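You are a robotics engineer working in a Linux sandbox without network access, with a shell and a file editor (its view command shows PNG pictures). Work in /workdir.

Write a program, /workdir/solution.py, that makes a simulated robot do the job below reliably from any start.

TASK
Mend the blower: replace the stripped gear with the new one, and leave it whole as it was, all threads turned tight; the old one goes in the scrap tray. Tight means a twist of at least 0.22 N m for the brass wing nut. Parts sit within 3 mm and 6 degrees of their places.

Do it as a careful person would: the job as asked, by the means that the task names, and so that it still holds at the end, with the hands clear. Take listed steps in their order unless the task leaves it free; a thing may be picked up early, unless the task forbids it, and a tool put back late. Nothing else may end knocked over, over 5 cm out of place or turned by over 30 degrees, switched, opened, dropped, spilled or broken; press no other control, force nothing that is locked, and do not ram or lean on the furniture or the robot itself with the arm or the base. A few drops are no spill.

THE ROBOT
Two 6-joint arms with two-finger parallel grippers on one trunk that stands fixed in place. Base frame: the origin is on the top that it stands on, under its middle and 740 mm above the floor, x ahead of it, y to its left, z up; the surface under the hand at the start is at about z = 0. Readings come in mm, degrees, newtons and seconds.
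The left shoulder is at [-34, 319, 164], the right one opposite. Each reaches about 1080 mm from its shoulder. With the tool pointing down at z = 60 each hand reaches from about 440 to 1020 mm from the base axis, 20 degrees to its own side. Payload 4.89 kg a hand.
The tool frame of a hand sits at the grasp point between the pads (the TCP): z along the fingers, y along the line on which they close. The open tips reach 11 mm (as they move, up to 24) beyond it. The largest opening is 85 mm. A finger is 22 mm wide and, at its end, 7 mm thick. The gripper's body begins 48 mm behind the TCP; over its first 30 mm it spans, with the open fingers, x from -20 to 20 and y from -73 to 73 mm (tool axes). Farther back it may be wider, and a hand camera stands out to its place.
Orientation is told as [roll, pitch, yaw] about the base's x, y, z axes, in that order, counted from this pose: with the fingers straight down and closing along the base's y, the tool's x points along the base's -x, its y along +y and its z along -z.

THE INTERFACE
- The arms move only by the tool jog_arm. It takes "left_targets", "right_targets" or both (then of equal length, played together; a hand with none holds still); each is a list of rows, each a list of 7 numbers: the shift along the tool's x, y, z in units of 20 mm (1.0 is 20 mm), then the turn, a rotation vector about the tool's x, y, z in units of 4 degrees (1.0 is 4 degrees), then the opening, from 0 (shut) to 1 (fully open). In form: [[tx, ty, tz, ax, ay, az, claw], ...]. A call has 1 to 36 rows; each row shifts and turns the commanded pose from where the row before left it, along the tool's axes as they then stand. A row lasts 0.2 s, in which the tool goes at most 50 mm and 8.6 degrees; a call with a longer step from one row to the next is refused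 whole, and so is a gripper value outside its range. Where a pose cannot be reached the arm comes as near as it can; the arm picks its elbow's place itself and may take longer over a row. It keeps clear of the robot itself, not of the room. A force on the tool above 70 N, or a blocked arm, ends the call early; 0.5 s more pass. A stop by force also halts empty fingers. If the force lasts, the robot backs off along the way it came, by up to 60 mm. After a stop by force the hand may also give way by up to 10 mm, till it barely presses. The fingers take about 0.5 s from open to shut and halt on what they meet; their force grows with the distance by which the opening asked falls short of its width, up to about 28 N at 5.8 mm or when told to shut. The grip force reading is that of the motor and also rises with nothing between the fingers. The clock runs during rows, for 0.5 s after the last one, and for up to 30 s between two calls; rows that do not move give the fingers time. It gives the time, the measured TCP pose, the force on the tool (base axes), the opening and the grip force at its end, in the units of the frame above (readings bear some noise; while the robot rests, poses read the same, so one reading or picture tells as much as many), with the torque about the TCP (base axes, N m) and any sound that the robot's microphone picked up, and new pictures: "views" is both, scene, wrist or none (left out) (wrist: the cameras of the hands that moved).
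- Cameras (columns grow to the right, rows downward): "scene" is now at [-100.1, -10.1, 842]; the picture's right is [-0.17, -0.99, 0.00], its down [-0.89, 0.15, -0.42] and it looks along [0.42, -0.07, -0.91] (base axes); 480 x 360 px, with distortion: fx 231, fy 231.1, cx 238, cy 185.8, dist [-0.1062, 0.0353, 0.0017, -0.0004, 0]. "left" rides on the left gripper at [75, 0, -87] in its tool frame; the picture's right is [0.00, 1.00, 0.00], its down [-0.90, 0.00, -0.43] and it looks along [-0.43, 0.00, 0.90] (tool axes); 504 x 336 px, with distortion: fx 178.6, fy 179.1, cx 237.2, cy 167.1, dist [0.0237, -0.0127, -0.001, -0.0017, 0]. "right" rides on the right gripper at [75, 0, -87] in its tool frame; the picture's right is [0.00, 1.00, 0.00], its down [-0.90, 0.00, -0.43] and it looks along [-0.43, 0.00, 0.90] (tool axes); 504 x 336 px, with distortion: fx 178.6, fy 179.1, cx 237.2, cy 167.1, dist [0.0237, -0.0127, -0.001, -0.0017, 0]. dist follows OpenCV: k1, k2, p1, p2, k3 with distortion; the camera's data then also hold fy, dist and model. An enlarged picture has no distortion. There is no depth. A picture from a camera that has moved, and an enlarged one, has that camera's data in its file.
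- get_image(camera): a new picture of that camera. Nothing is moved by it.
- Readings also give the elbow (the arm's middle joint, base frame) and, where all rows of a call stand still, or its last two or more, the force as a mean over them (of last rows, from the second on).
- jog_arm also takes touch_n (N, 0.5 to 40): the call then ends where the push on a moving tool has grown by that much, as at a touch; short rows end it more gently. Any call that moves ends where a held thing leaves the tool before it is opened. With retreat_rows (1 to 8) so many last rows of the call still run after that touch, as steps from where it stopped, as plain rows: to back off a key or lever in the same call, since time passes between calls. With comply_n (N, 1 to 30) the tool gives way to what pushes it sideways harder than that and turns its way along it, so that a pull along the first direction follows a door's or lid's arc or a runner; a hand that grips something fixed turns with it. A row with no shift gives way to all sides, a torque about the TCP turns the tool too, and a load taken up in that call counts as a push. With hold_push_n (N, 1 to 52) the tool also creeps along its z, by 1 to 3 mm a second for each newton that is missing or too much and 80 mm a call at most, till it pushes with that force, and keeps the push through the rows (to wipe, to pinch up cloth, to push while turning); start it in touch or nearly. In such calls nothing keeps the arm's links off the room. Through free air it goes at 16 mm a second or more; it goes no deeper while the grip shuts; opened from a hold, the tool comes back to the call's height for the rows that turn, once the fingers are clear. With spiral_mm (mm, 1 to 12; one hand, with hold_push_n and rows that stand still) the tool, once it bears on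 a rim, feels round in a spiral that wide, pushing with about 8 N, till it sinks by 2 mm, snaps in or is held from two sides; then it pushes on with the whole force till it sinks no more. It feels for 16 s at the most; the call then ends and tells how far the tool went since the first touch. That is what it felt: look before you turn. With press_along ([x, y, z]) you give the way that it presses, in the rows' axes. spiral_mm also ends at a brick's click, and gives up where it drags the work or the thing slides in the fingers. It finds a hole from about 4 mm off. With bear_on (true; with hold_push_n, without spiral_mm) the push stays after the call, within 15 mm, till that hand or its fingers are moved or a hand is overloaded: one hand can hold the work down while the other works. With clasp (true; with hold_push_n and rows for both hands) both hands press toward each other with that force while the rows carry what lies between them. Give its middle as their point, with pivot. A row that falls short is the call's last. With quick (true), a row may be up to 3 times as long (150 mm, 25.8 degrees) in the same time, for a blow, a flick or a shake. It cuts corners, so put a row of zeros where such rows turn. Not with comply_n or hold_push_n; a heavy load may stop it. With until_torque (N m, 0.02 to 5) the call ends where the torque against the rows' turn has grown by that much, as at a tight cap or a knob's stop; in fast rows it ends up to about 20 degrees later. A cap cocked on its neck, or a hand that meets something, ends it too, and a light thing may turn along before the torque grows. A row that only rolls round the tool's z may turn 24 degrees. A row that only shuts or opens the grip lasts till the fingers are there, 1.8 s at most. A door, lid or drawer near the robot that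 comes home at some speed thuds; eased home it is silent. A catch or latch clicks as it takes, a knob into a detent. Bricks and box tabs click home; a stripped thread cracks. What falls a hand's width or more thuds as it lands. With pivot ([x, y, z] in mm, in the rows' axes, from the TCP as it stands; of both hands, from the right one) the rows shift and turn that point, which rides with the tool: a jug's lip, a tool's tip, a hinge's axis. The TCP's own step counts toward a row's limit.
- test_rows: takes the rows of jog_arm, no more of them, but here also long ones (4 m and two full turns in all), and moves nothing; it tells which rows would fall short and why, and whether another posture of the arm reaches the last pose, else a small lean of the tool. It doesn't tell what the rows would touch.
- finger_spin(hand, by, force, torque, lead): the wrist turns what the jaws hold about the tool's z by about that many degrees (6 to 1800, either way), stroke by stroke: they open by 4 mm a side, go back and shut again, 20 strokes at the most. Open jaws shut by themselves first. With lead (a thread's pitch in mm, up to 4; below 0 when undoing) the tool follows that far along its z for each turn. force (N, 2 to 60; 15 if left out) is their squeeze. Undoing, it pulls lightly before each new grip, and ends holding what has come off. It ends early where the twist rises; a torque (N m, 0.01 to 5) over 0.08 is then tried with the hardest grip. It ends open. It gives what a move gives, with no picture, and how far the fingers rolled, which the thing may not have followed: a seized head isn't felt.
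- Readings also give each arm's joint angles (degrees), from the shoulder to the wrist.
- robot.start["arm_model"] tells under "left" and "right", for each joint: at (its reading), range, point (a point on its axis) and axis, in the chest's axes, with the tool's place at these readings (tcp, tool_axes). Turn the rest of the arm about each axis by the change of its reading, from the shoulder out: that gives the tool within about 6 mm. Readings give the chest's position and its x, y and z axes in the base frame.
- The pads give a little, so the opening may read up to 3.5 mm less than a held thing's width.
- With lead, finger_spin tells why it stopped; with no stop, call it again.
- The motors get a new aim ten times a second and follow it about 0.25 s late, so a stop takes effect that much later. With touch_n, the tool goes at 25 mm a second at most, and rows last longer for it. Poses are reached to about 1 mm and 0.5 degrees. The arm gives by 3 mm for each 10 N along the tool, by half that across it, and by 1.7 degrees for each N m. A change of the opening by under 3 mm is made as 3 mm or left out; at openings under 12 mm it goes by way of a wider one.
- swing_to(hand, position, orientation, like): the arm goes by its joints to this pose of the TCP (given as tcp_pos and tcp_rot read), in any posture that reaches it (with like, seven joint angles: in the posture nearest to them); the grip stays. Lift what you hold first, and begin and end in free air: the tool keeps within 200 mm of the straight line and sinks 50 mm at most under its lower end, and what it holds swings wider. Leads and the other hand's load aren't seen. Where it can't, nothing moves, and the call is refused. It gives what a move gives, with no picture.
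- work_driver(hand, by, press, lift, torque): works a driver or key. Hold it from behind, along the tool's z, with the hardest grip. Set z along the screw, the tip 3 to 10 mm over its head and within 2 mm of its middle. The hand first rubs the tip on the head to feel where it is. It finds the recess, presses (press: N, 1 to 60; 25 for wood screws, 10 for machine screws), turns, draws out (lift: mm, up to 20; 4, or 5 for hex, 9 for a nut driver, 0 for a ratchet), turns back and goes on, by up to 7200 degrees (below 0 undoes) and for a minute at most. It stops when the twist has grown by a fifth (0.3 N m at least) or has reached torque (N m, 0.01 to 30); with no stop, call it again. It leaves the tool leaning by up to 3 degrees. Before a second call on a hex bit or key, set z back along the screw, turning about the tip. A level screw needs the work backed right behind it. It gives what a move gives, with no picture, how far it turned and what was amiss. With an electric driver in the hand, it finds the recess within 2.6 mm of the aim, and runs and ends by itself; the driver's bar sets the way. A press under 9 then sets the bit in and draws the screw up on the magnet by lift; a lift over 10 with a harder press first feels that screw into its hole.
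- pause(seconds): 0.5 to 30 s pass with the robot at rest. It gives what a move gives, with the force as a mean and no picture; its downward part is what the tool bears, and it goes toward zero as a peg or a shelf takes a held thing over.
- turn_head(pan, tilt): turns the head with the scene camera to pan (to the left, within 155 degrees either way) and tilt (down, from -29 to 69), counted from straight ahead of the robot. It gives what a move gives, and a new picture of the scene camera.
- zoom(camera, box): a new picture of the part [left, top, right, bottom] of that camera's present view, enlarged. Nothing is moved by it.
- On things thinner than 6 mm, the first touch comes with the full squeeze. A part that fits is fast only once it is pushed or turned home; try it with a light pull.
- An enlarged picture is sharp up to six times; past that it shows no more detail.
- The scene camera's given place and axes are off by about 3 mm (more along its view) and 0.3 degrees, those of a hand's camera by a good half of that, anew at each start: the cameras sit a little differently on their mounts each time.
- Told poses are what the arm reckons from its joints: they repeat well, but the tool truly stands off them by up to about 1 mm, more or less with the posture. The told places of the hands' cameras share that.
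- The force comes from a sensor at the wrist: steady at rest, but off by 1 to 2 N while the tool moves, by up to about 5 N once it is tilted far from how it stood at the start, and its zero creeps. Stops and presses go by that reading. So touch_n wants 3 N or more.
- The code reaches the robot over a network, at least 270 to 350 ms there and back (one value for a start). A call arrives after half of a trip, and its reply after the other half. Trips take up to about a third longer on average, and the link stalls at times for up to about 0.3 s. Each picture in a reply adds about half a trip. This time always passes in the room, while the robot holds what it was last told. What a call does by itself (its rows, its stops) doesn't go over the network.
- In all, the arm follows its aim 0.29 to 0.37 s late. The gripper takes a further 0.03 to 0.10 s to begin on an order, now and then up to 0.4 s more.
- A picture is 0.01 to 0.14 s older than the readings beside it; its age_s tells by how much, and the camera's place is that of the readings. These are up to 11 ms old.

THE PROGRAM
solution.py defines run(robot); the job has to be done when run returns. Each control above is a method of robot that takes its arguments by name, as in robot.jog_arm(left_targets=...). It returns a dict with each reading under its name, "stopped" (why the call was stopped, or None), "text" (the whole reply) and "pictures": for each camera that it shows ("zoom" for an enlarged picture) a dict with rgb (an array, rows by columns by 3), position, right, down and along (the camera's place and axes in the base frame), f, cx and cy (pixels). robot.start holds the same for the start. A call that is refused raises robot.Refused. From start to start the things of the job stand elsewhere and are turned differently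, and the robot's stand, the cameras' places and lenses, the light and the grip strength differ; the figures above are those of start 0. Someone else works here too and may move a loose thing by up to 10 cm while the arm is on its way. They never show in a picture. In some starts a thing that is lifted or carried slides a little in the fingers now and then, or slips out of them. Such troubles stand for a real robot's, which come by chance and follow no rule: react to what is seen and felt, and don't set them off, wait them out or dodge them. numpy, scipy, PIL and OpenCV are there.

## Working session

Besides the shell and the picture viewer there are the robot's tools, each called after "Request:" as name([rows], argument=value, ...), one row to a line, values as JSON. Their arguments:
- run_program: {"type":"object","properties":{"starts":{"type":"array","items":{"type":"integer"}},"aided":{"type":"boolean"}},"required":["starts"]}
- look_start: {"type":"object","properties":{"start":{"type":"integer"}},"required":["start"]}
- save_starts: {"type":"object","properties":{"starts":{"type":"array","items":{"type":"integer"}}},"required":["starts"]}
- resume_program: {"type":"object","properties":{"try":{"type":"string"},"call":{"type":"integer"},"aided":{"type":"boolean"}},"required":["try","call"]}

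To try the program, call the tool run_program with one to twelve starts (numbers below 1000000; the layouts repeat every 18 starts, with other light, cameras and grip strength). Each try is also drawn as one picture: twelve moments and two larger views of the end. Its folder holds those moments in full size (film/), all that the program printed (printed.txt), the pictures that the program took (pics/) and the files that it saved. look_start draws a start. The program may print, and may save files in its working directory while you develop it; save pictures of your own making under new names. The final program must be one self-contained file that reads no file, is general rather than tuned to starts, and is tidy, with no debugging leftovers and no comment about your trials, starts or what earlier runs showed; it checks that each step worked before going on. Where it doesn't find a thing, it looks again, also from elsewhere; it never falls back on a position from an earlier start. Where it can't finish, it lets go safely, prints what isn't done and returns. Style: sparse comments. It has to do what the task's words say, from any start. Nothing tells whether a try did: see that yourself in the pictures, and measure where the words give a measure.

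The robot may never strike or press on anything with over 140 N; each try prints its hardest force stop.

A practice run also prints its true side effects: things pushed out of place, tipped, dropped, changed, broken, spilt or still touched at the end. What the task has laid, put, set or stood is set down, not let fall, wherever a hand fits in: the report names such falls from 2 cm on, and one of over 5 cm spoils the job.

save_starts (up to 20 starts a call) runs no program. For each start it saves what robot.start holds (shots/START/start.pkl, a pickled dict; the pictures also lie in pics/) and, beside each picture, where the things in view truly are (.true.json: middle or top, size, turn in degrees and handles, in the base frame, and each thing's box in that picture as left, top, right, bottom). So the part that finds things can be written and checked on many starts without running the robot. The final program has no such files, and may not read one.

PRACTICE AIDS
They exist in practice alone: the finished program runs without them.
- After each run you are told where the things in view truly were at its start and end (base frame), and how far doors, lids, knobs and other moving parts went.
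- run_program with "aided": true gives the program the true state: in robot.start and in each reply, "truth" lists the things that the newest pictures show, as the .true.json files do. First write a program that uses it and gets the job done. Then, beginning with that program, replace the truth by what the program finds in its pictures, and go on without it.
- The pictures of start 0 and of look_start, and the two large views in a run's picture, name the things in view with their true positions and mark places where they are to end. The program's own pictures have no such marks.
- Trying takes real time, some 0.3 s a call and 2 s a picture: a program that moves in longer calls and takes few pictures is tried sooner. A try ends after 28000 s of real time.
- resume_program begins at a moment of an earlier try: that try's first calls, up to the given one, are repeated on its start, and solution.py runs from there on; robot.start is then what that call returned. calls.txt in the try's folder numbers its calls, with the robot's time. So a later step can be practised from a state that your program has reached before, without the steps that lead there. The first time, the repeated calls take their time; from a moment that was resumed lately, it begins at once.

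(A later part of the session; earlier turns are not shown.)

```bash
cd /workdir; cat src/i_job.py | head -330
```

```text
# ---------------------------------------------------------------- gripping a part that lies anyhow

SLANTS = np.array(list(itertools.product(np.arange(-45, 61, 7.5), (0, -15, 15, -30, 30))))
SLANTED = np.array([frame(pitch=lean, roll=side) @ FLIP for lean, side in SLANTS])
AWKWARD = np.abs(SLANTS) @ [0.15, 0.5]


@functools.lru_cache(maxsize=None)
def gripper_dots(gap):
    return gripper_shape(gap).dots(3)


def tilts(part, hold):
    """How far from upright the part is, for each slant of the tool."""
    return np.degrees(np.arccos(np.clip(SLANTED[:, 2, :3] @ (hold @ inv(part.rest))[:3, 2], -1, 1)))


def setting(part, hold, gap):
    """How ill the held part can be set upright on the table, and the pose in which that goes best."""
    lowest = (apply(hold, part.shape.corners) @ SLANTED[:, 2, :3].T).min(0)
    fall = np.maximum(0, lowest - (gripper_dots(round(gap)) @ SLANTED[:, 2, :3].T).min(0))
    costs = tilts(part, hold) + AWKWARD + fall ** 2 / 3
    k = costs.argmin()
    return costs[k], raised(SLANTED[k] @ hold, fall[k] - lowest[k])


class Relief:
    """The heights of what stands round a part, with and without it."""

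    def __init__(self, part, others):
        self.dots = apply(part.pose, part.shape.dots(1.5))
        axis = np.arange(-part.radius - 110, part.radius + 110, 1.5)
        spots = np.stack(np.meshgrid(axis, axis, indexing='ij'), -1) + self.dots[:, :2].mean(0)
        own, ground = (shape.heights(spots.reshape(-1, 2)).reshape(spots.shape[:2])
                       for shape in (Shape().add(part.shape, part.pose), others))
        self.corner, self.ground = spots[0, 0], cv2.dilate(ground, np.ones((3, 3))) + 1.5
        self.whole = np.maximum(self.ground, own)

    def lack(self, heights, tool, gap):
        """How much higher the gripper would have to be."""
        points = apply(tool, gripper_dots(round(gap)))
        i, j = np.clip(np.round((points[:, :2] - self.corner) / 1.5).astype(int), 0, len(heights) - 1).T
        return (heights[i, j] - points[:, 2]).max()

    def pinch(self, tips, spare):
        """The deepest grip at or above these tips: its flaw, the tool's pose and the width. None if it wouldn't hold."""
        for _ in range(4):
            x, y, z = apply(inv(tips), self.dots).T
            between = (np.abs(x) < 11) & (z < 0) & (z > -38)
            low, high = y[between].min(initial=1000), y[between].max(initial=-1000)
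            width = high - low
            if not 10 < width < 85 - spare:
                return None
            tips = tips @ frame(y=(low + high) / 2)
            tool = tips @ frame(z=-fingertip(width))
            lack = max(self.lack(self.ground, tool, width), self.lack(self.whole, tool, width + spare))
            if lack < 0.3:
                contacts = [np.c_[x, z][between & (np.abs(y - side) < 0.8)] for side in (low, high)]
                inset = min(np.minimum(11 - np.abs(spots[:, 0]), -spots[:, 1]).max() for spots in contacts)
                skew = cdist(*contacts).min() / width
                return (5 * max(0, 7 - inset) + 80 * skew, tool, width) if inset > 2.5 and skew < 0.45 else None
            tips = raised(tips, lack)
        return None


# ---------------------------------------------------------------- handling the parts

HOVER = 85.0
LEANS = (0, 8, -8, 15, -15, 22, -22)


class Handling(Bench):
    @property
    def slipped(self):
        """Whether the fingers are shut on nothing, or on the bare stud or shaft."""
        x, y, z = apply(inv(self.blower.pose) @ self.arm.at, [0, 0, 20])
        return self.arm.gap < (15 if min(abs(x), abs(x - SHAFT)) < 16 and abs(y) < 10 and z < 141 else 3)

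    def strain(self, arm, part, pose, grasp, touched):
        """How ill it suits the arm to grip the part there, and to rise with it."""
        tool = pose @ grasp
        slant = 0.0
        if self.blower in touched and part is not self.nut:
            slant = abs(wrap(yaw_of(inv(self.blower.pose) @ tool), 180))
        if slant > 25:
            return np.inf
        load = NO_LOAD if pose is part.pose else carried(inv(grasp), part.balls)
        strains = [self.space.strain(arm, T, part.opening, load, part, touched) for T in (tool, raised(tool, HOVER))]
        if self.blower in touched and part is self.nut:
            strains.append(self.window(arm, tool)[0])
        return slant / 2 + max(strains)

    def window(self, arm, tool):
        """How ill it suits the arm to turn the wing nut, and the roll round which its strokes go best."""
        poses = [arm.pose([*arm.polar(tool)[:5], roll]) for roll in range(-165, 166, 55)]
        touched = self.round_about(self.blower)
        strains = [self.space.strain(arm, T, self.nut.opening, NO_LOAD, self.nut, touched) for T in poses]
        return min((max(strains[k:k + 5]), 55 * (k - 1)) for k in range(3))

    def round_about(self, thing):
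        """What the fingers may come close to at that thing."""
        return [self.blower, *self.blower.parts] if thing is self.blower or thing in self.blower.parts else [thing]

    def goals(self, part, target):
        if target is self.blower:
            return part.alike(self.blower.pose @ part.seat)
        return [self.tray.pose @ frame(x, 0, 4, yaw) for x in (0, -22, 22) for yaw in range(0, 360, 40)]

    def reluctance(self, arm, tool):
        """What speaks against that hand: a change of arms, and grips like this one that went wrong."""
        alike = sum(one is arm and norm(step_between(tool, other)) < 15 for one, other in self.missed)
        return 25 * (arm is not self.arm) + 15 * (not arm.calibrated) + 80 * alike

    def carriage(self, arm, part, grasp, target, start):
        """The strain and index of the goals to which the arm can carry the part, the easiest first."""
        goals, state = self.goals(part, target), (part.width, carried(inv(grasp), part.balls), part)
        costs = [self.strain(arm, part, goal, grasp, self.round_about(target)) for goal in goals]
        for k in np.argsort(costs)[:4]:
            if costs[k] < np.inf and self.space.passable(arm, start, raised(goals[k] @ grasp, HOVER), state):
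                yield costs[k], k

    def choose(self, part, target=None, leans=LEANS):
        """The arm and grasp that serve best to take the part and bring it to the target, if any do."""
        best, choice = np.inf, None
        upright = part is self.nut and part in self.blower.parts
        for lean, arm, turn in itertools.product([0] if upright else leans, self.arms, part.turns):
            grasp = part.grasp(turn, lean)
            over = raised(part.pose @ grasp, HOVER)
            cost = 4 * abs(lean) + self.reluctance(arm, part.pose @ grasp)
            if cost < best:
                cost += self.strain(arm, part, part.pose, grasp, self.round_about(part))
            if cost < best and target:
                cost += next(self.carriage(arm, part, grasp, target, over), [np.inf])[0]
            if cost < best and self.space.passable(arm, arm.at, over, (part.opening, NO_LOAD, None)):
                best, choice = cost, (arm, grasp)
                said = arm.name, turn, lean, round(cost)  #dbg
        print('choose', part.name, target and target.name, choice and said)  #dbg
        return choice

    def reach_over(self, arm, tool, opening):
        self.missed.append((arm, tool))
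        arm.opening = opening
        if not self.space.go(arm, raised(tool, HOVER)):
            raise Stuck(f'no clear way for the {arm.name} arm')

    def take_hold(self, part, arm, grasp):
        """Close the fingers on the part, looking at it on the way."""
        seated = part in self.blower.parts
        base = self.blower if seated else part
        self.use(arm)
        if not arm.calibrated:
            self.calibrate(base)
        self.reach_over(arm, part.pose @ grasp, part.opening)
        self.sight(base, 25)
        if seated and part is self.crank:
            turn = yaw_of(self.sight_on_blower(part, 10))
            part.seat = frame(*part.seat[:3, 3], turn)
            self.new.seat = frame(*self.new.seat[:3, 3], -GEARING * turn)
        if seated and part is self.nut:
            local = self.sight_on_blower(part, 90)
            self.blower.parts[part] = frame(z=local[2, 3], yaw=yaw_of(local))
            self.blower.update()
            arm.mid_roll = self.window(arm, part.pose @ grasp)[1]
            grasp = min(map(part.grasp, part.turns), key=lambda one: abs(arm.polar(part.pose @ one)[5] - arm.mid_roll))
        above = 25 if seated else part.boxes[0, 5]
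        arm.settle(raised(part.pose @ grasp, HOVER))
        if arm.creep(above - HOVER, 8, gently=0):
            raise Gone(base)
        if not seated:
            self.sight(part)
        arm.settle(raised(part.pose @ grasp, above))
        if arm.creep((part.pose @ grasp - arm.at)[2, 3], 6, gently=6):
            raise Gone(base)
        arm.settle(part.pose @ grasp)
        arm.idle_twist = arm.reading('moment')[2]
        arm.grip(0)
        print('  gripped', part.name, arm.gap, arm.reading('ft_force'), arm.reading('moment'), step_between(part.pose @ grasp, arm.at))  #dbg
        if not part.fills(arm.gap):
            raise Gone(base)
        arm.held, arm.hold, part.fell = part, inv(grasp), None
        self.missed.pop()

    def lift(self):
        """Draw the part off the blower or up from the table."""
        arm, part = self.arm, self.held
        drawn = 0.0
        if part in self.blower.parts:
            drawn = part.draw + 4
            if arm.creep(drawn, 15, gently=0):
                raise Stuck(f'the {part.name} does not come off')
            del self.blower.parts[part]
            self.blower.update()
        arm.move(raised(arm.at, HOVER - drawn))
        self.sight_held()

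    def lower(self, goal, gently=20, beyond=8):
        """Go straight down till the load bears; tells how far it then is above the goal."""
        if not self.arm.creep(goal[2, 3] - beyond - self.arm.at[2, 3], 6, gently):
            raise Stuck(f'nothing bears the {self.held.name}')
        if self.slipped:
            raise Stuck(f'the {self.held.name} has slipped out')
        return self.arm.at[2, 3] - goal[2, 3]

    def let_go(self, opening=None):
        arm, part = self.arm, self.held
        self.place(part, arm.at @ arm.hold)
        arm.grip(opening or max(part.opening, min(arm.gap + 10, 85)))
        arm.held = None
        arm.move(raised(arm.at, HOVER))

    def lay_down(self, shared=False, blind=False):
        """Lay the part on a free place. Blind, it isn't known well how it sits in the fingers."""
        arm, part = self.arm, self.held
        grasp, attitude = inv(arm.hold), setting(part, arm.hold, arm.gap)[1] if blind else part.rest
        attitude = frame(*-apply(attitude, part.middle)[:2]) @ attitude
        for spot in itertools.islice(self.space.free_spots(arm, part, shared), 20):
            poses = [frame(*spot, 0, yaw) @ attitude for yaw in range(0, 360, 30)]
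            poses = [pose for pose in poses if self.space.table.bare[cell_of(apply(pose, part.corners))].min() > 8]
            ranked = sorted(((self.strain(arm, part, pose, grasp, []), pose) for pose in poses), key=lambda one: one[0])
            pose = next((pose for cost, pose in ranked[:3]
                         if cost < np.inf and self.space.go(arm, raised(pose @ grasp, HOVER))), None)
            if pose is None:
                continue
            if not blind:
                self.sight_held()
                grasp = inv(arm.hold)
                arm.settle(raised(pose @ grasp, HOVER))
            short = self.lower(pose @ grasp, 60, 30) if blind else self.lower(pose @ grasp)
            print('  laid', part.name, round(short, 1))  #dbg
            if short < 5 or blind:
                self.let_go()
                part.pose, part.astray = pose, blind
                return self.seek(part) if blind else self.sight(part, 25)
            arm.move(raised(arm.at, HOVER - short))
        raise Stuck(f'no room on the table for the {part.name}')

    def bring(self, target):
        """Carry the part over the target and look at both. Gives the pose where the part is to go."""
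        arm, part = self.arm, self.held

        def over():
            return raised(self.goals(part, target)[k] @ inv(arm.hold), HOVER)

        for _, k in self.carriage(arm, part, inv(arm.hold), target, arm.at):
            if part is self.cover:
                # From straight above, the cover would hide the blower.
                asides = [(self.space.strain(arm, T, *arm.state), T) for T in (over() @ frame(y=y) for y in (-125, 125))]
                if any(cost < np.inf and self.space.go(arm, T) for cost, T in sorted(asides, key=lambda one: one[0])):
                    self.sight(target, 25)
            if self.space.go(arm, over()):
                self.sight_held()
                if part is not self.cover:
                    self.sight(target, 25)
                arm.settle(over())
                return self.goals(part, target)[k]
        raise Stuck(f'the {target.name} is out of reach')

    def push(self, rows=None, **options):
        arm = self.arm
        arm.jog(rows or [arm.row()] * 3, hold_push_n=8, press_along=(-arm.at[2, :3]).tolist(), **options)
        print('  push', len(rows or []), options, arm.reading('ft_force'), self.link.readings['stopped'])  #dbg

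    def rock(self):
        """Turn the part to and fro under a light push, so that teeth or flats can drop in."""
        arm = self.arm
        turn = np.r_[0, 0, 0, arm.at[2, :3] * (0.5 if self.held is self.cover else 2.5)]
        self.push([arm.row(turn * way) for way in [1] * 4 + [-1] * 8 + [1] * 6 + [-1] * 2])

    def feel(self):
        """Feel round for the hole."""
        self.push(spiral_mm=3)

    def slide_on(self, pose):
        """Slide the part down onto the blower, to that pose."""
        arm, part = self.arm, self.held
        goal = pose @ inv(arm.hold)
        if arm.creep(part.draw + 5 - HOVER, 6, gently=0):
            raise Stuck(f'the {part.name} met something over the blower')
        arm.settle(raised(goal, part.draw + 5))
        for remedy in (self.push, self.feel, self.rock, self.feel, self.rock, None):
            short = self.lower(goal, gently=HOVER)
            print('  lowered', part.name, round(short, 2), arm.reading('ft_force'), arm.reading('moment'), step_between(goal, arm.at))  #dbg
            if -4 < short < 3:
                self.blower.parts[part] = inv(self.blower.pose) @ pose
                return self.let_go()
            if short < 0 or not remedy:
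                raise Stuck(f'the {part.name} does not go on')
            remedy()


# ---------------------------------------------------------------- picking up what has fallen

class Righting(Handling):
    def choose_pinch(self, part):
        """The arm, tool pose, width and opening that serve best to set the part upright."""
        relief = Relief(part, self.surroundings(part))
        turned = [(awkward, frame(yaw=yaw) @ slant)
                  for awkward, slant in zip(AWKWARD, SLANTED) for yaw in range(0, 360, 10)]
        hopes = [awkward + min(tilts(part, inv(T) @ part.pose) + AWKWARD) for awkward, T in turned]
        best, choice, blocked = np.inf, None, 0
        for k, site, x, spare in itertools.product(np.argsort(hopes), apply(part.pose, part.sites), (0, -7, 7), (13, 7)):
            if hopes[k] + 25 > best or blocked > 40:
                break
            grip = relief.pinch(frame(*site) @ turned[k][1] @ frame(x, 0, 11), spare)
            if not grip:
                continue
            flaw, tool, width = grip
            flaw += turned[k][0] + setting(part, inv(tool) @ part.pose, width)[0] + 15 * (spare < 10)
            for arm in self.arms:
                cost, over = flaw + self.reluctance(arm, tool) / 2, raised(tool, HOVER)
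                if cost < best:
                    cost += max(self.space.strain(arm, T, width + spare, NO_LOAD, part, self.things)
                                for T in (tool, over)) / 3
                if cost < best and not self.space.passable(arm, arm.at, over, (width + spare, NO_LOAD, None)):
                    blocked += 1
                elif cost < best:
                    best, choice = cost, (arm, tool, width, width + spare)
                    said = arm.name, SLANTS[k // 36], round(width), spare, 'hope', round(hopes[k]), 'grip', round(grip[0]), 'cost', round(cost)  #dbg
        if not choice:
            part.lost = True
            raise Stuck(f'the {part.name} lies where the fingers cannot take it')
        print('pinch', part.name, *said)  #dbg
        return choice

    def way_out(self, part):
        """How far and which way the part has to go to be out from under the gear case."""
        x, y, z = apply(inv(self.blower.pose) @ part.pose, part.shape.dots(3)).T
        under = (z < 44) & (x > 0) & (x < 106) & (np.abs(y) < 48)
```

```bash
cd /workdir; cat src/i_job.py | tail -n +331
```

```text
        if not under.any():
            return 0.0, UP
        lengths = [112 - x[under].min(), 54 - y[under].min(), 54 + y[under].max()]
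        return min(lengths), self.blower.pose[:3, :3] @ [(1, 0, 0.03), (0, 1, 0.03), (0, -1, 0.03)][np.argmin(lengths)]

    def pinch_up(self, part):
        arm, tool, width, opening = self.choose_pinch(part)
        self.use(arm)
        self.reach_over(arm, tool, opening)
        arm.settle(raised(tool, HOVER))
        if all(arm.creep((tool - arm.at)[2, 3], 6, gently=40) for _ in range(2)) and (arm.at - tool)[2, 3] > 3:
            raise Gone(part)
        arm.grip(0)
        print('  pinched', part.name, round(width, 1), arm.gap, arm.reading('ft_force'), step_between(tool, arm.at))  #dbg
        if arm.gap < max(3.5, width / 4):
            raise Gone(part)
        arm.held, arm.hold, part.fell = part, inv(arm.at) @ part.pose, None
        length, way = self.way_out(part)
        if length and arm.creep(length, 9, gently=0, way=way) or arm.creep(HOVER, 9, gently=0):
            arm.creep(tool[2, 3] - arm.at[2, 3], 4, gently=HOVER)
            self.let_go(opening)
            raise Gone(part)
        self.missed.pop()

    def right(self, part):
        """Stand the part upright on a free place, turning it over in stages if need be."""
        for _ in range(5):
            self.pinch_up(part)
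            self.lay_down(blind=True)
            if not part.astray:
                return
        raise Stuck(f'the {part.name} does not stand')


# ---------------------------------------------------------------- the wing nut

PITCH, HUB = 1.25, 17.5
TIGHT = 0.45  # N m; well over the 0.22 asked for, as friction and noise add to the reading


class Threading(Handling):
    def roll_rows(self, by, pace=22.5):
        count = int(np.ceil(abs(by) / pace))
        return [self.arm.row([0, 0, 0, 0, 0, by / count]) for _ in range(count)]

    def stroke_left(self, way):
        """How far the hand may still roll clockwise (way 1) or the other way (-1)."""
        return 90 - way * self.arm.side * (self.arm.polar(self.arm.at)[5] - self.arm.mid_roll)

    def stroke(self, by, pace, **options):
        """Turn the nut, following the thread; tells whether that ended early."""
        arm = self.arm
        rows = self.roll_rows(by, pace)
        rows.insert(len(rows) // 2, arm.row([0, 0, PITCH * by / 360, 0, 0, 0]))
        stopped = arm.jog(rows + [arm.row()], **options)
        print('  stroke', round(by), arm.reading('ft_force'), arm.reading('moment'), arm.at[:3, 3], arm.gap, stopped)  #dbg
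        if abs(arm.gap - self.nut.width) > 2:
            raise Stuck('the wing nut has turned in the fingers')
        return bool(stopped)

    def regrip(self, roll, width):
        """Let go of the nut, roll the hand and take the nut again, where it has that width."""
        arm = self.arm
        arm.opening = self.nut.opening
        rows = [arm.row(), *self.roll_rows(roll), arm.row()]
        arm.opening = 0
        if arm.jog(rows + [arm.row()]) or abs(arm.gap - width) > 3:
            raise Stuck('the wing nut was missed')

    def threaded(self):
        """Whether the nut holds against a light pull."""
        arm = self.arm
        before = arm.rest()
        arm.jog([arm.row([0, 0, -2.5, 0, 0, 0])] + [arm.row()] * 4)
        pull = (before - arm.reading('ft_force'))[2]
        print('  pull', before, round(pull, 1), arm.at[:3, 3])  #dbg
        arm.jog([arm.row([0, 0, 2.5, 0, 0, 0]), arm.row()])
        return pull > 2.8

    def nut_height(self):
        return (inv(self.blower.pose) @ self.arm.at @ self.arm.hold)[2, 3]

    def unscrew(self):
        pace = 6.0
        for _ in range(22):
            if self.stroke_left(-1) > 5:
                self.stroke(-self.stroke_left(-1), pace)
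                pace = 22.5
            if self.nut_height() > self.nut.seat[2, 3] - 1.2 and not self.threaded():
                return
            self.regrip(180, self.nut.width)
        raise Stuck('the wing nut does not come off')

    def run_down(self):
        """Turn the nut down, slowly on the last turns; tells whether the twist rose."""
        self.arm.jog([self.arm.row([0, 0, 0.6, 0, 0, 0])])
        while self.nut_height() > NUT_DOWN - 3:
            pace = 22.5 if self.nut_height() > NUT_DOWN + 1.5 else 7.5
            if self.stroke_left(1) > 5 and self.stroke(self.stroke_left(1), pace, until_torque=0.12):
                return True
            self.regrip(-180, self.nut.width)
        return False

    def tighten(self):
        """Shut the fingers on the hub, so that they bear on the wings' faces, and turn till the twist stays high."""
        arm, twists = self.arm, [0.0]
        self.regrip(-80 if self.stroke_left(-1) > 55 else 100, HUB)
        while min(twists[-2:]) < TIGHT:
            if len(twists) > 32:
                raise Stuck('the wing nut does not get tight')
            arm.jog(self.roll_rows(3 if twists[-1] < TIGHT else 1) + [arm.row()] * 3)
            twists.append(arm.reading('moment')[2] - arm.idle_twist)
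            print('   twist', round(arm.polar(arm.at)[5], 1), arm.reading('ft_force'), arm.reading('moment'), arm.gap, self.link.readings['stopped'])  #dbg
        print('  twists', np.array(twists), arm.idle_twist, arm.gap)  #dbg


# ---------------------------------------------------------------- the job

class Job(Threading, Righting):
    def grab(self, part, target=None):
        """Take hold of the part, first moving it to a better place if no firm grasp serves where it is."""
        choice = self.choose(part, target, LEANS[:3] if target else LEANS)
        if not choice and (target or part not in self.blower.parts):
            if part in self.blower.parts or self.choose(part):
                self.pick(part)
                self.lay_down(shared=True)
            else:
                self.right(part)
            choice = self.choose(part, target) or self.choose(part)
        if not choice:
            raise Stuck(f'the {part.name} is out of reach')
        self.take_hold(part, *choice)

    def pick(self, part, target=None):
        if self.held is part:
            return
        self.grab(part, target)
        if part is self.nut and part in self.blower.parts:
            self.unscrew()
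        self.lift()

    def put_aside(self, part):
        if part in self.blower.parts or self.held is part:
            self.pick(part)
            self.lay_down()

    def scrapped(self, part):
        extent = np.abs(apply(inv(self.tray.pose) @ part.pose, part.shape.corners)).max(0)
        return part is self.old and self.held is not part and np.all(extent < [66, 51, 58])

    def scrap(self, part):
        if self.scrapped(part):
            part.astray = False
            return
        self.pick(part, self.tray)
        pose = self.bring(self.tray)
        short = self.lower(pose @ inv(self.arm.hold))
        print('  in tray', round(short, 1))  #dbg
        if short > 6:
            raise Stuck(f'the {part.name} is not on the floor of the tray')
        self.let_go()
        self.sight(self.tray)

    def sits(self, part):
        """Whether the part is seen in its place on the blower."""
        self.sight(self.blower, 10)
        local = self.sight_on_blower(part)
        return norm((local - part.seat)[:3, 3]) < 2.5 and tilt_of(local) < 5.5

    def put_on(self, part):
        if part in self.blower.parts:
            self.put_aside(part)
        self.pick(part, self.blower)
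        self.slide_on(self.bring(self.blower))
        if not self.sits(part):
            raise Stuck(f'the {part.name} does not sit in its place')

    def screw_on(self, nut):
        if nut not in self.blower.parts:
            self.put_on(nut)
        self.grab(nut)
        bears = self.run_down()
        if bears:
            self.tighten()
        self.blower.parts[nut] = frame(z=NUT_DOWN)
        self.let_go()
        self.sight(self.blower, 10)
        if self.sight_on_blower(nut, 90)[2, 3] > NUT_DOWN + 2.5:
            self.put_aside(nut)
            raise Stuck('the wing nut did not go down the thread')
        if not bears:
            raise Stuck('the wing nut is not tight yet')

    def free_hand(self):
        """Get the hand up and clear. A part that is still on the blower is left there."""
        arm, part = self.arm, self.held
        if part in self.blower.parts and part is not self.nut and not self.slipped:
            arm.creep(-part.draw - 8, 4, gently=part.draw + 8)
        if not part or part in self.blower.parts or self.slipped:
            arm.held = None
            arm.grip(arm.opening or min(85.0, arm.gap + 10))
        if arm.at[2, 3] < 230:
            arm.creep(min(HOVER, 240 - arm.at[2, 3]), 25, gently=0)

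    def recover(self, trouble, repeated):
        """Come back to a state in which the place of every thing is known, and every part is upright."""
        if isinstance(trouble, Gone):
            thing = trouble.thing
            thing.lost = True
            thing.astray |= thing in self.blower.parts or thing in self.parts and repeated
        elif self.held and self.slipped:
            self.held.pose, self.held.lost, self.held.astray = self.arm.at @ self.arm.hold, True, True
        if self.arm:
            self.free_hand()
        if self.held and not any(thing.lost for thing in self.things):
            self.lay_down(blind=True)
        for thing in self.things:
            if thing.lost:
                self.seek(thing)
        for part in self.parts:
            if part.astray and not self.held and not (repeated and self.scrapped(part)):
                self.right(part)

    def attempt(self, step, part):
        troubles = []
        while len(troubles) < 9:
            try:
                if troubles:
                    self.recover(troubles[-1], str(troubles[-1]) in map(str, troubles[:-1]))
                return step(part)
            except Stuck as trouble:
                print(f'Trouble: {trouble}.')
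                troubles.append(trouble)
        raise troubles[-1]

    def steps(self):
        return [('take off the crank', self.put_aside, self.crank), ('take off the wing nut', self.put_aside, self.nut),
                ('take off the cover', self.put_aside, self.cover), ('scrap the stripped gear', self.scrap, self.old),
                ('put on the new gear', self.put_on, self.new), ('put on the cover', self.put_on, self.cover),
                ('tighten the wing nut', self.screw_on, self.nut), ('put on the crank', self.put_on, self.crank)]

    def withdraw(self):
        """Set down whatever is held, and park."""
        if self.arm and self.held:
            self.free_hand()
        if self.held:
            try:
                self.lay_down(blind=True)
            except Stuck:
                if self.held:
                    self.arm.creep(-self.arm.at[2, 3], 4)
                    self.let_go()
        self.use(None)


def run(robot):
    job = Job(robot)
    steps = job.steps()
    try:
        job.survey()
        while steps:
            job.attempt(*steps[0][1:])
            del steps[0]
        print('The blower is mended.')
    except Stuck as trouble:
        print(f'Giving up, as {trouble}. Not done: {", ".join(step[0] for step in steps)}.')
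    try:
        job.withdraw()
    except Stuck as trouble:
        print(f'The hands are not parked, as {trouble}.')
```

```bash
cd /workdir; ls runs | tail -8; ls runs/036* | head -20; cat dev/build.py; cat dev/lint.py; cat dev/x_survey3.py; cat dev/chk_survey.py
```

```text
035_start327
035_start328
035_start329
035_start330
035_start331
035_start332
036_start323
036_start329
runs/036_start323:
calls.txt
dbg.txt
film
film.png
log.pkl
pics
printed.txt
solution.py

runs/036_start329:
calls.txt
dbg.txt
film
film.png
log.pkl
pics
printed.txt
solution.py
"""build.py [final | dev] [extra.py] [log.pkl N]"""
import glob, sys, re
a=sys.argv[1:]
src=''.join(open(f).read() for f in sorted(glob.glob('/workdir/src/*.py')))
if a[0]=='final':
    src=''.join(l for l in src.splitlines(True) if not l.rstrip().endswith('#dbg'))
else:
    rest=a[1:]
    if rest and rest[0].endswith('.py'): src+='\n\n'+open(rest.pop(0)).read()
    src+='\nREPLAY = %r\n'%((rest[0],int(rest[1])) if rest else None,)+open('/workdir/dev/harness.py').read()
open('/workdir/solution.py','w').write(src)
compile(src,'solution.py','exec'); print(len(src.splitlines()),'lines')
import ast, collections, sys
src=open('/workdir/solution.py').read(); t=ast.parse(src)
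loads=collections.Counter(); stores=collections.defaultdict(list)
for n in ast.walk(t):
    if isinstance(n,ast.Name): (loads.update([n.id]) if isinstance(n.ctx,ast.Load) else None)
    if isinstance(n,ast.Attribute): (loads.update([n.attr]) if isinstance(n.ctx,ast.Load) else stores[n.attr].append(n.lineno))
for n in ast.walk(t):
    if isinstance(n,(ast.FunctionDef,ast.ClassDef)) and not loads[n.name] and not n.name.startswith('__'): print('unused def',n.name)
    if isinstance(n,(ast.Import,ast.ImportFrom)):
        for a in n.names:
            if not loads[a.asname or a.name]: print('unused import',a.name)
for a,l in stores.items():
    if not loads[a]: print('unused attr',a,l)
for n in t.body:
    if isinstance(n,ast.Assign):
        for x in ast.walk(n):
            if isinstance(x,ast.Name) and isinstance(x.ctx,ast.Store) and not loads[x.id]: print('unused const',x.id)
for f in ast.walk(t):
    if isinstance(f,ast.FunctionDef):
        L={x.id for x in ast.walk(f) if isinstance(x,ast.Name) and isinstance(x.ctx,ast.Load)}
        S={x.id for x in ast.walk(f) if isinstance(x,ast.Name) and isinstance(x.ctx,ast.Store)}|{a.arg for a in f.args.args+f.args.kwonlyargs}
        if S-L-{'_','self'}: print('unused local',f.name,S-L-{'_','self'})
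print('longest line',max(map(len,src.splitlines())), 'over 125:',sum(len(l)>125 for l in src.splitlines()))
print([l.strip() for l in src.splitlines() if 'print(' in l or 'open(' in l])
def run(robot):
    job = Job(robot)
    job.survey()
    for t in job.things[:4]: print('found', t.name, '|', *(np.round([*t.pose[:2, 3], yaw_of(t.pose)], 1) if t.pose is not None else (0, 0, 0)))
    print('found box |', *np.round(job.space.table.box))
from lib import *
import re
LAY=load('/workdir/dev/lay.pkl')
for d in sorted(glob.glob('/workdir/runs/'+sys.argv[1]+'*/dbg.txt')):
    s=int(d.split('start')[1].split('/')[0]); T=LAY[s%18]; txt=open(d).read()
    F={m[0].strip():np.array(m[1].split(),float) for m in re.findall(r'found (.*?)\| (.*)',txt)}
    if not F: print(s,'NONE',txt[-300:]); continue
    L=T['leaflet']; Ft=frame(*L['centre'][:2],0,L['yaw']+90)@frame(-96.5)
    lf=[(float(m[3]),norm(np.array(m[:2],float)-Ft[:2,3])) for m in re.findall(r'\] leaflet \[ *(\S+) +(\S+)\] (\S+) (\S+)',txt)]
    e=[norm(F['blower'][:2]-T['brass wing nut']['centre'][:2]),norm(F['scrap tray'][:2]-T['scrap tray'].get('top',T['scrap tray'].get('centre'))[:2]),norm(F['leaflet'][:2]-Ft[:2,3]),norm(F['new gear'][:2]-T['new gear']['centre'][:2])]
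    print(s,np.round(e),'leaflet',max(lf)[0],max([a for a,b in lf if b>35] or [0]),len(lf),'finds',re.findall(r'find .* (\S+)\n',txt),F['box'])
```

```bash
cd /workdir; grep -v "  go \|ranks" runs/036_start329/dbg.txt | sed -n 1,140p | cut -c1-190
```

```text
[4 6s] find blower None [202. 123.] 104 -> [211. 109.] -67 0.47
[9 15s] leaflet [ 490. -340.] -5 0.43
[9 15s] leaflet [ 496. -286.] -6 0.21
[9 15s] leaflet [ 482. -445.] -4 0.15
[9 15s] leaflet [299.  44.] 0 0.08
[9 15s] leaflet [85. 20.] 84 0.08
[14 25s] find scrap tray left [315. 145.] 128 -> [309. 226.] 114 0.08
[18 33s] find scrap tray None [280.  40.] 128 -> [165.  15.] -5 0.16
[19 33s] find scrap tray None [ 280. -140.] 128 -> [285. -51.] 108 0.08
[20 33s] find scrap tray None [460.  40.] 128 -> [383.  25.] 172 0.12
[21 33s] find scrap tray None [100.  40.] 128 -> [27. 83.] -1 0.26
[22 33s] find scrap tray None [ 460. -140.] 128 -> [ 472. -179.] 158 0.05
[23 33s] find scrap tray None [280. 220.] 128 -> [292.  92.] 113 0.04
[24 33s] find scrap tray None [ 100. -140.] 128 -> [ 52. -74.] -2 0.22
[25 33s] find scrap tray None [460. 220.] 128 -> [521. 111.] 103 0.07
[26 33s] find scrap tray None [100. 220.] 128 -> [187. 248.] 107 0.05
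[27 33s] find scrap tray None [ 280. -320.] 128 -> [ 180. -375.] 26 0.14
[28 33s] find scrap tray None [640.  40.] 128 -> [680. -78.] 89 0.22
[29 33s] find scrap tray None [ 460. -320.] 128 -> [ 480. -288.] 163 0.1
[30 33s] find scrap tray None [ 640. -140.] 128 -> [ 720. -232.] 80 0.0
[31 33s] find scrap tray None [ 100. -320.] 128 -> [  24. -397.] 137 0.23
[32 33s] find scrap tray None [-80.  40.] 128 -> [-54.  70.] 174 0.31
[33 33s] find scrap tray None [ -80. -140.] 128 -> [-93. -83.] 10 0.37
[35 53s] find new gear None [ 272. -350.] 35 -> [ 273. -353.] 7 0.45
[35 53s] choose crank None ('left', 0, 0, 40)
[38 60s]   sight blower [ 1.85 -3.9  -0.69  0.01  0.06  0.35] 0.49
[41 65s]   sight blower [-0.5  -0.27  0.5   0.04  0.01 -0.31] 0.51
[44 71s]   sight blower [ 0.38 -0.02 -0.36 -0.03  0.    0.2 ] 0.56
[44 71s] mount left [ 0.26  0.17 -0.89 -0.05 -0.07 -0.02] [0.5, 0.52, 0.57] [207.84 105.98  -0.64] -66.92 0.11
[47 77s]   sight blower [-0.11  0.28  0.48 -0.01 -0.11 -0.13] 0.53
[48 77s]   on blower crank [-0.    0.31 -0.03 -0.08  2.53  0.07] 0.61
[52 88s]   gripped crank 20.1 [-1.3 -0.6  0. ] [ 0.04 -0.03  0.  ] [0.09 0.33 0.38 0.03 0.27 0.03]
[55 93s]   held crank [ 0.27  0.08 -1.33 -0.03 -0.89  0.18] 0.6 0 0 0 20.1
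[58 96s]   held crank [-0.09  0.01  0.11  0.    0.26  0.01] 0.7 0 0 0 20.1
[59 103s]   laid crank 1.3
[62 107s]   sight crank [ 0.66 -1.14 -0.02  0.03  0.01 -0.08] 0.54
[62 107s] choose wing nut None ('left', 90, 0, 6)
[65 112s]   sight blower [ 0.31 -0.01 -0.27  0.02  0.04  0.13] 0.62
[66 112s]   on blower wing nut [-0.14  0.18 -7.7   1.15 -0.13 -0.07] 0.64
[71 127s]   gripped wing nut 41.7 [0.1 0.5 0.6] [-0.05  0.01  0.01] [-0.03 -0.11  0.28  0.04 -0.16 -0.39]
[72 129s]   stroke -24 [-0.1  0.2  0.6] [-0.03 -0.03 -0.02] [208.3 105.7 128.9] 41.7 None
[74 137s]   stroke -180 [ 0.3 -0.3  0.4] [ 0.02  0.01 -0.01] [208.2 105.5 129.6] 41.7 None
[76 144s]   stroke -180 [-3.5  0.1  1.1] [-0.05  0.   -0.04] [208.1 105.3 129.9] 41.7 None
[78 152s]   stroke -180 [0.2 0.6 0.6] [-0.06  0.   -0.02] [208.2 105.8 130.8] 41.7 None
[80 160s]   stroke -180 [-3.2  0.6  0.8] [ 0.01 -0.02 -0.03] [208.  105.4 131.1] 41.7 None
[82 168s]   stroke -180 [-0.2  0.   0.9] [-0.02 -0.01 -0.01] [208.2 105.7 131.9] 41.7 None
[84 176s]   stroke -180 [-0.2 -0.4  0.6] [ 0.04 -0.06 -0.01] [208.3 105.7 132.7] 41.7 None
[86 183s]   stroke -180 [-0.5 -0.1  0.5] [ 0.02 -0.06 -0.01] [208.2 105.7 133. ] 41.7 None
[88 191s]   stroke -180 [ 0.1 -0.1  0.6] [ 0.02  0.   -0.02] [208.  105.8 133.4] 41.7 None
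[90 199s]   stroke -180 [ 0.  -0.2  0.3] [ 0.   -0.02 -0.02] [208.1 105.5 134.8] 41.7 None
[92 207s]   stroke -180 [ 0.1 -0.1  0.8] [-0.02  0.01 -0.02] [208.  105.5 135.2] 41.7 None
[94 215s]   stroke -180 [ 0.2 -0.4  0.3] [ 0.01 -0.01 -0.02] [208.2 105.5 135.5] 41.7 None
[96 222s]   stroke -180 [-0.4 -0.2  0.2] [ 0.01 -0.05  0.  ] [208.3 105.6 136. ] 41.7 None
[98 226s]   pull [-0.2  0.2  0.2] 0.3 [208.3 105.7 138.7]
[102 231s]   held wing nut [-0.06  0.19 -0.34 -0.11 -0.83  0.28] 0.7 0 0 0 41.7
[105 236s]   held wing nut [-0.11  0.02  0.09  0.04  0.23  0.34] 0.68 0 0 0 41.7
[107 243s]   laid wing nut -0.6
[110 247s]   sight wing nut [ 0.13 -0.27 -0.2   0.1  -0.02 -0.21] 0.55
[110 247s] choose cover None ('left', 0, 0, 0)
[113 253s]   sight blower [-0.31 -0.18  0.3  -0.06 -0.06 -0.13] 0.64
[117 264s]   gripped cover 26.1 [-0.1  0.3  1.3] [-0.08  0.09 -0.02] [-0.15 -0.24  0.53  0.08 -0.18 -0.14]
[120 269s]   held cover [ 0.15  0.   -0.9  -0.12  0.23  0.06] 0.72 0 0 0 26.1
[123 275s]   held cover [ 0.08  0.01 -0.04  0.06 -0.06  0.02] 0.78 0 0 0 26.1
[125 283s]   laid cover 0.4
[128 287s]   sight cover [ 0.33 -0.46  0.31  0.02 -0.02 -0.07] 0.75
[128 287s] choose stripped gear scrap tray ('right', 180, -8, 97)
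[133 329s]   sight blower [0.66 1.12 0.74 0.05 0.01 0.38] 0.33
[136 334s]   sight blower [ 0.72 -0.47 -0.08 -0.   -0.04 -0.21] 0.33
[139 340s]   sight blower [ 0.07 -0.09 -0.15 -0.03  0.03 -0.01] 0.35
[139 340s] mount right [ 0.87 -1.35  0.87 -0.29 -0.11 -0.07] [0.33, 0.32, 0.34] [208.94 105.56   0.37] -66.72 0.04
[142 348s]   sight blower [-0.01 -0.14 -0.03  0.01  0.01 -0.01] 0.36
[145 358s]   gripped stripped gear 24.0 [-3.1 -1.3  0.6] [0.02 0.01 0.01] [-0.1   0.26 -0.08 -0.13 -0.16  0.47]
[148 363s]   held stripped gear [-0.11  0.76 -0.34  0.09  0.58 -0.05] 0.32 0 0 0 24.0
[152 375s]   held stripped gear [ 0.1  -0.03  0.01 -0.05 -0.67  0.08] 0.34 0 0 0 24.0
[153 375s]   sight scrap tray [ -7.26  24.12  -0.04  -0.01  -0.   -10.09] 0.18
[153 375s] Trouble: the scrap tray is not where it was.
[158 384s] find scrap tray right [-93. -83.] 128 -> [-109. -153.] 96 0.33
[161 390s]   held stripped gear [-0.19  0.17  0.26  0.24 -0.08 -0.21] 0.38 0 0 0 24.0
[162 390s]   sight scrap tray [  7.57 -23.9   -0.15   0.08  -0.01 -10.53] 0.21
[164 401s]   in tray -3.1
[167 405s]   sight scrap tray [-1.39  2.56  0.02 -0.01  0.   -2.03] 0.03
[167 405s] Trouble: the scrap tray is not where it was.
[173 415s] find scrap tray right [ -86. -143.] 128 -> [ -55. -148.] 2 0.26
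[180 428s] find scrap tray left [313. 141.] 128 -> [307. 229.] 114 0.08
[184 436s] find scrap tray None [280.  40.] 128 -> [312. -49.] 122 0.13
[185 436s] find scrap tray None [ 280. -140.] 128 -> [311. -43.] 119 0.2
[186 436s] find scrap tray None [460.  40.] 128 -> [418. -50.] 174 0.08
[187 436s] find scrap tray None [100.  40.] 128 -> [27. 83.] -1 0.27
[188 436s] find scrap tray None [ 460. -140.] 128 -> [ 350. -113.] 119 0.28
[189 436s] find scrap tray None [280. 220.] 128 -> [185. 233.] 23 0.18
[190 436s] find scrap tray None [ 100. -140.] 128 -> [ 54. -76.] 4 0.2
[191 436s] find scrap tray None [460. 220.] 128 -> [590. 221.] 175 0.14
[192 436s] find scrap tray None [100. 220.] 128 -> [185. 233.] 23 0.2
[193 436s] find scrap tray None [ 280. -320.] 128 -> [ 304. -192.] 30 0.36
[193 436s] choose stripped gear scrap tray None
[193 436s] choose stripped gear None ('right', 160, 0, 37)
[193 436s] choose stripped gear None ('right', 160, 0, 37)
[196 458s]   sight stripped gear [ 0.54  0.47 -0.71 -0.29  0.15  0.01] 0.31
[200 466s]   sight stripped gear [ 0.08 -0.07  0.15  0.03  0.02  0.04] 0.29
[205 475s]   gripped stripped gear 22.5 [-0.3  0.4  0.7] [-0.04 -0.05 -0.02] [ 0.25  0.47  0.22 -0.02  0.05 -0.41]
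[207 477s]   held stripped gear [-0.62  0.82 -1.15  0.29 -0.58 -1.8 ] 0.35 0 0 0 22.5
[211 491s]   held stripped gear [-0.82 -0.    0.75 -0.02  0.76  0.03] 0.3 7 5 0 22.5
[213 501s]   laid stripped gear 0.2
[216 505s]   sight stripped gear [-0.72  0.47  0.07 -0.    0.01  0.17] 0.2
[216 505s] choose stripped gear scrap tray None
[216 505s] choose stripped gear None ('right', 180, 0, 13)
[219 520s]   sight stripped gear [-0.01 -0.24 -0.01 -0.    0.01 -0.08] 0.21
[223 528s]   sight stripped gear [ 0.32 -0.09  0.19  0.01  0.03 -0.12] 0.25
[226 534s]   gripped stripped gear 24.0 [-0.2  0.7  0.2] [-0.05 -0.02  0.  ] [ 0.32  0.45 -0.57 -0.1  -0.16  0.27]
[228 537s]   held stripped gear [ 0.16  0.7   0.25 -0.06 -0.58 -0.65] 0.3 0 5 0 24.0
[228 537s] Trouble: the scrap tray is out of reach.
[232 552s]   laid stripped gear 1.5
[244 577s] inspect stripped gear [610. -15.   0.] 11 -> [600. -21.  13.] tilt 0 0.25
[244 577s] file stripped gear seated False stands True free True [271. 309. -53.  -0.  -0.  78.]
[244 577s] choose stripped gear scrap tray None
[244 577s] choose stripped gear None ('right', 20, 0, 13)
[244 577s] choose stripped gear None ('right', 20, 0, 13)
[247 603s]   sight stripped gear [ 0.35  0.06  0.07  0.   -0.02 -0.21] 0.21
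[250 610s]   sight stripped gear [-0.23  0.17  0.16  0.01 -0.03 -0.07] 0.25
[256 620s]   gripped stripped gear 24.0 [-0.3  0.6  0.3] [-0.07  0.    0.01] [-0.49  0.19  0.01 -0.1  -0.16  0.35]
[258 623s]   held stripped gear [ 0.83  0.63 -0.16 -0.07 -0.82 -0.35] 0.29 7 -5 7 24.0
[261 628s]   held stripped gear [ 0.06  0.08  0.01  0.07  0.04 -0.01] 0.28 7 -5 7 24.0
[263 638s]   laid stripped gear 0.6
[266 642s]   sight stripped gear [ 0.32 -1.36  0.09 -0.   -0.02 -0.04] 0.23
[266 642s] choose stripped gear scrap tray None
[266 642s] choose stripped gear None ('right', 0, 0, 13)
[269 656s]   sight stripped gear [-0.13  0.15 -0.02 -0.    0.01  0.03] 0.21
[271 662s]   sight stripped gear [ 0.07 -0.03  0.15  0.   -0.02 -0.05] 0.26
[273 667s]   gripped stripped gear 22.5 [-0.5  0.1  0.7] [-0.04 -0.03  0.  ] [-0.2   0.41 -0.2   0.1   0.02 -0.36]
[275 669s]   held stripped gear [ 0.46  0.67 -0.09 -0.07 -0.75 -1.69] 0.3 0 0 0 22.5
[275 669s] Trouble: the scrap tray is out of reach.
[279 684s]   laid stripped gear 1.1
[291 710s] inspect stripped gear [610. -15.   0.] 11 -> [601. -21.  13.] tilt 0 0.28
[291 710s] file stripped gear seated False stands True free True [271. 310. -54.  -0.  -0.  78.]
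[291 710s] choose stripped gear scrap tray None
[291 710s] choose stripped gear None ('right', 20, 0, 13)
[291 710s] choose stripped gear None ('right', 20, 0, 13)
[294 737s]   sight stripped gear [ 0.23  0.22  0.07  0.   -0.01 -0.15] 0.23
[298 745s]   sight stripped gear [-0.4  -0.17  0.14  0.   -0.03 -0.12] 0.26
[300 750s]   gripped stripped gear 22.5 [-0.3  0.9  1.2] [-0.01  0.03 -0.01] [ 0.19 -0.15 -0.11  0.19  0.24 -0.2 ]
```

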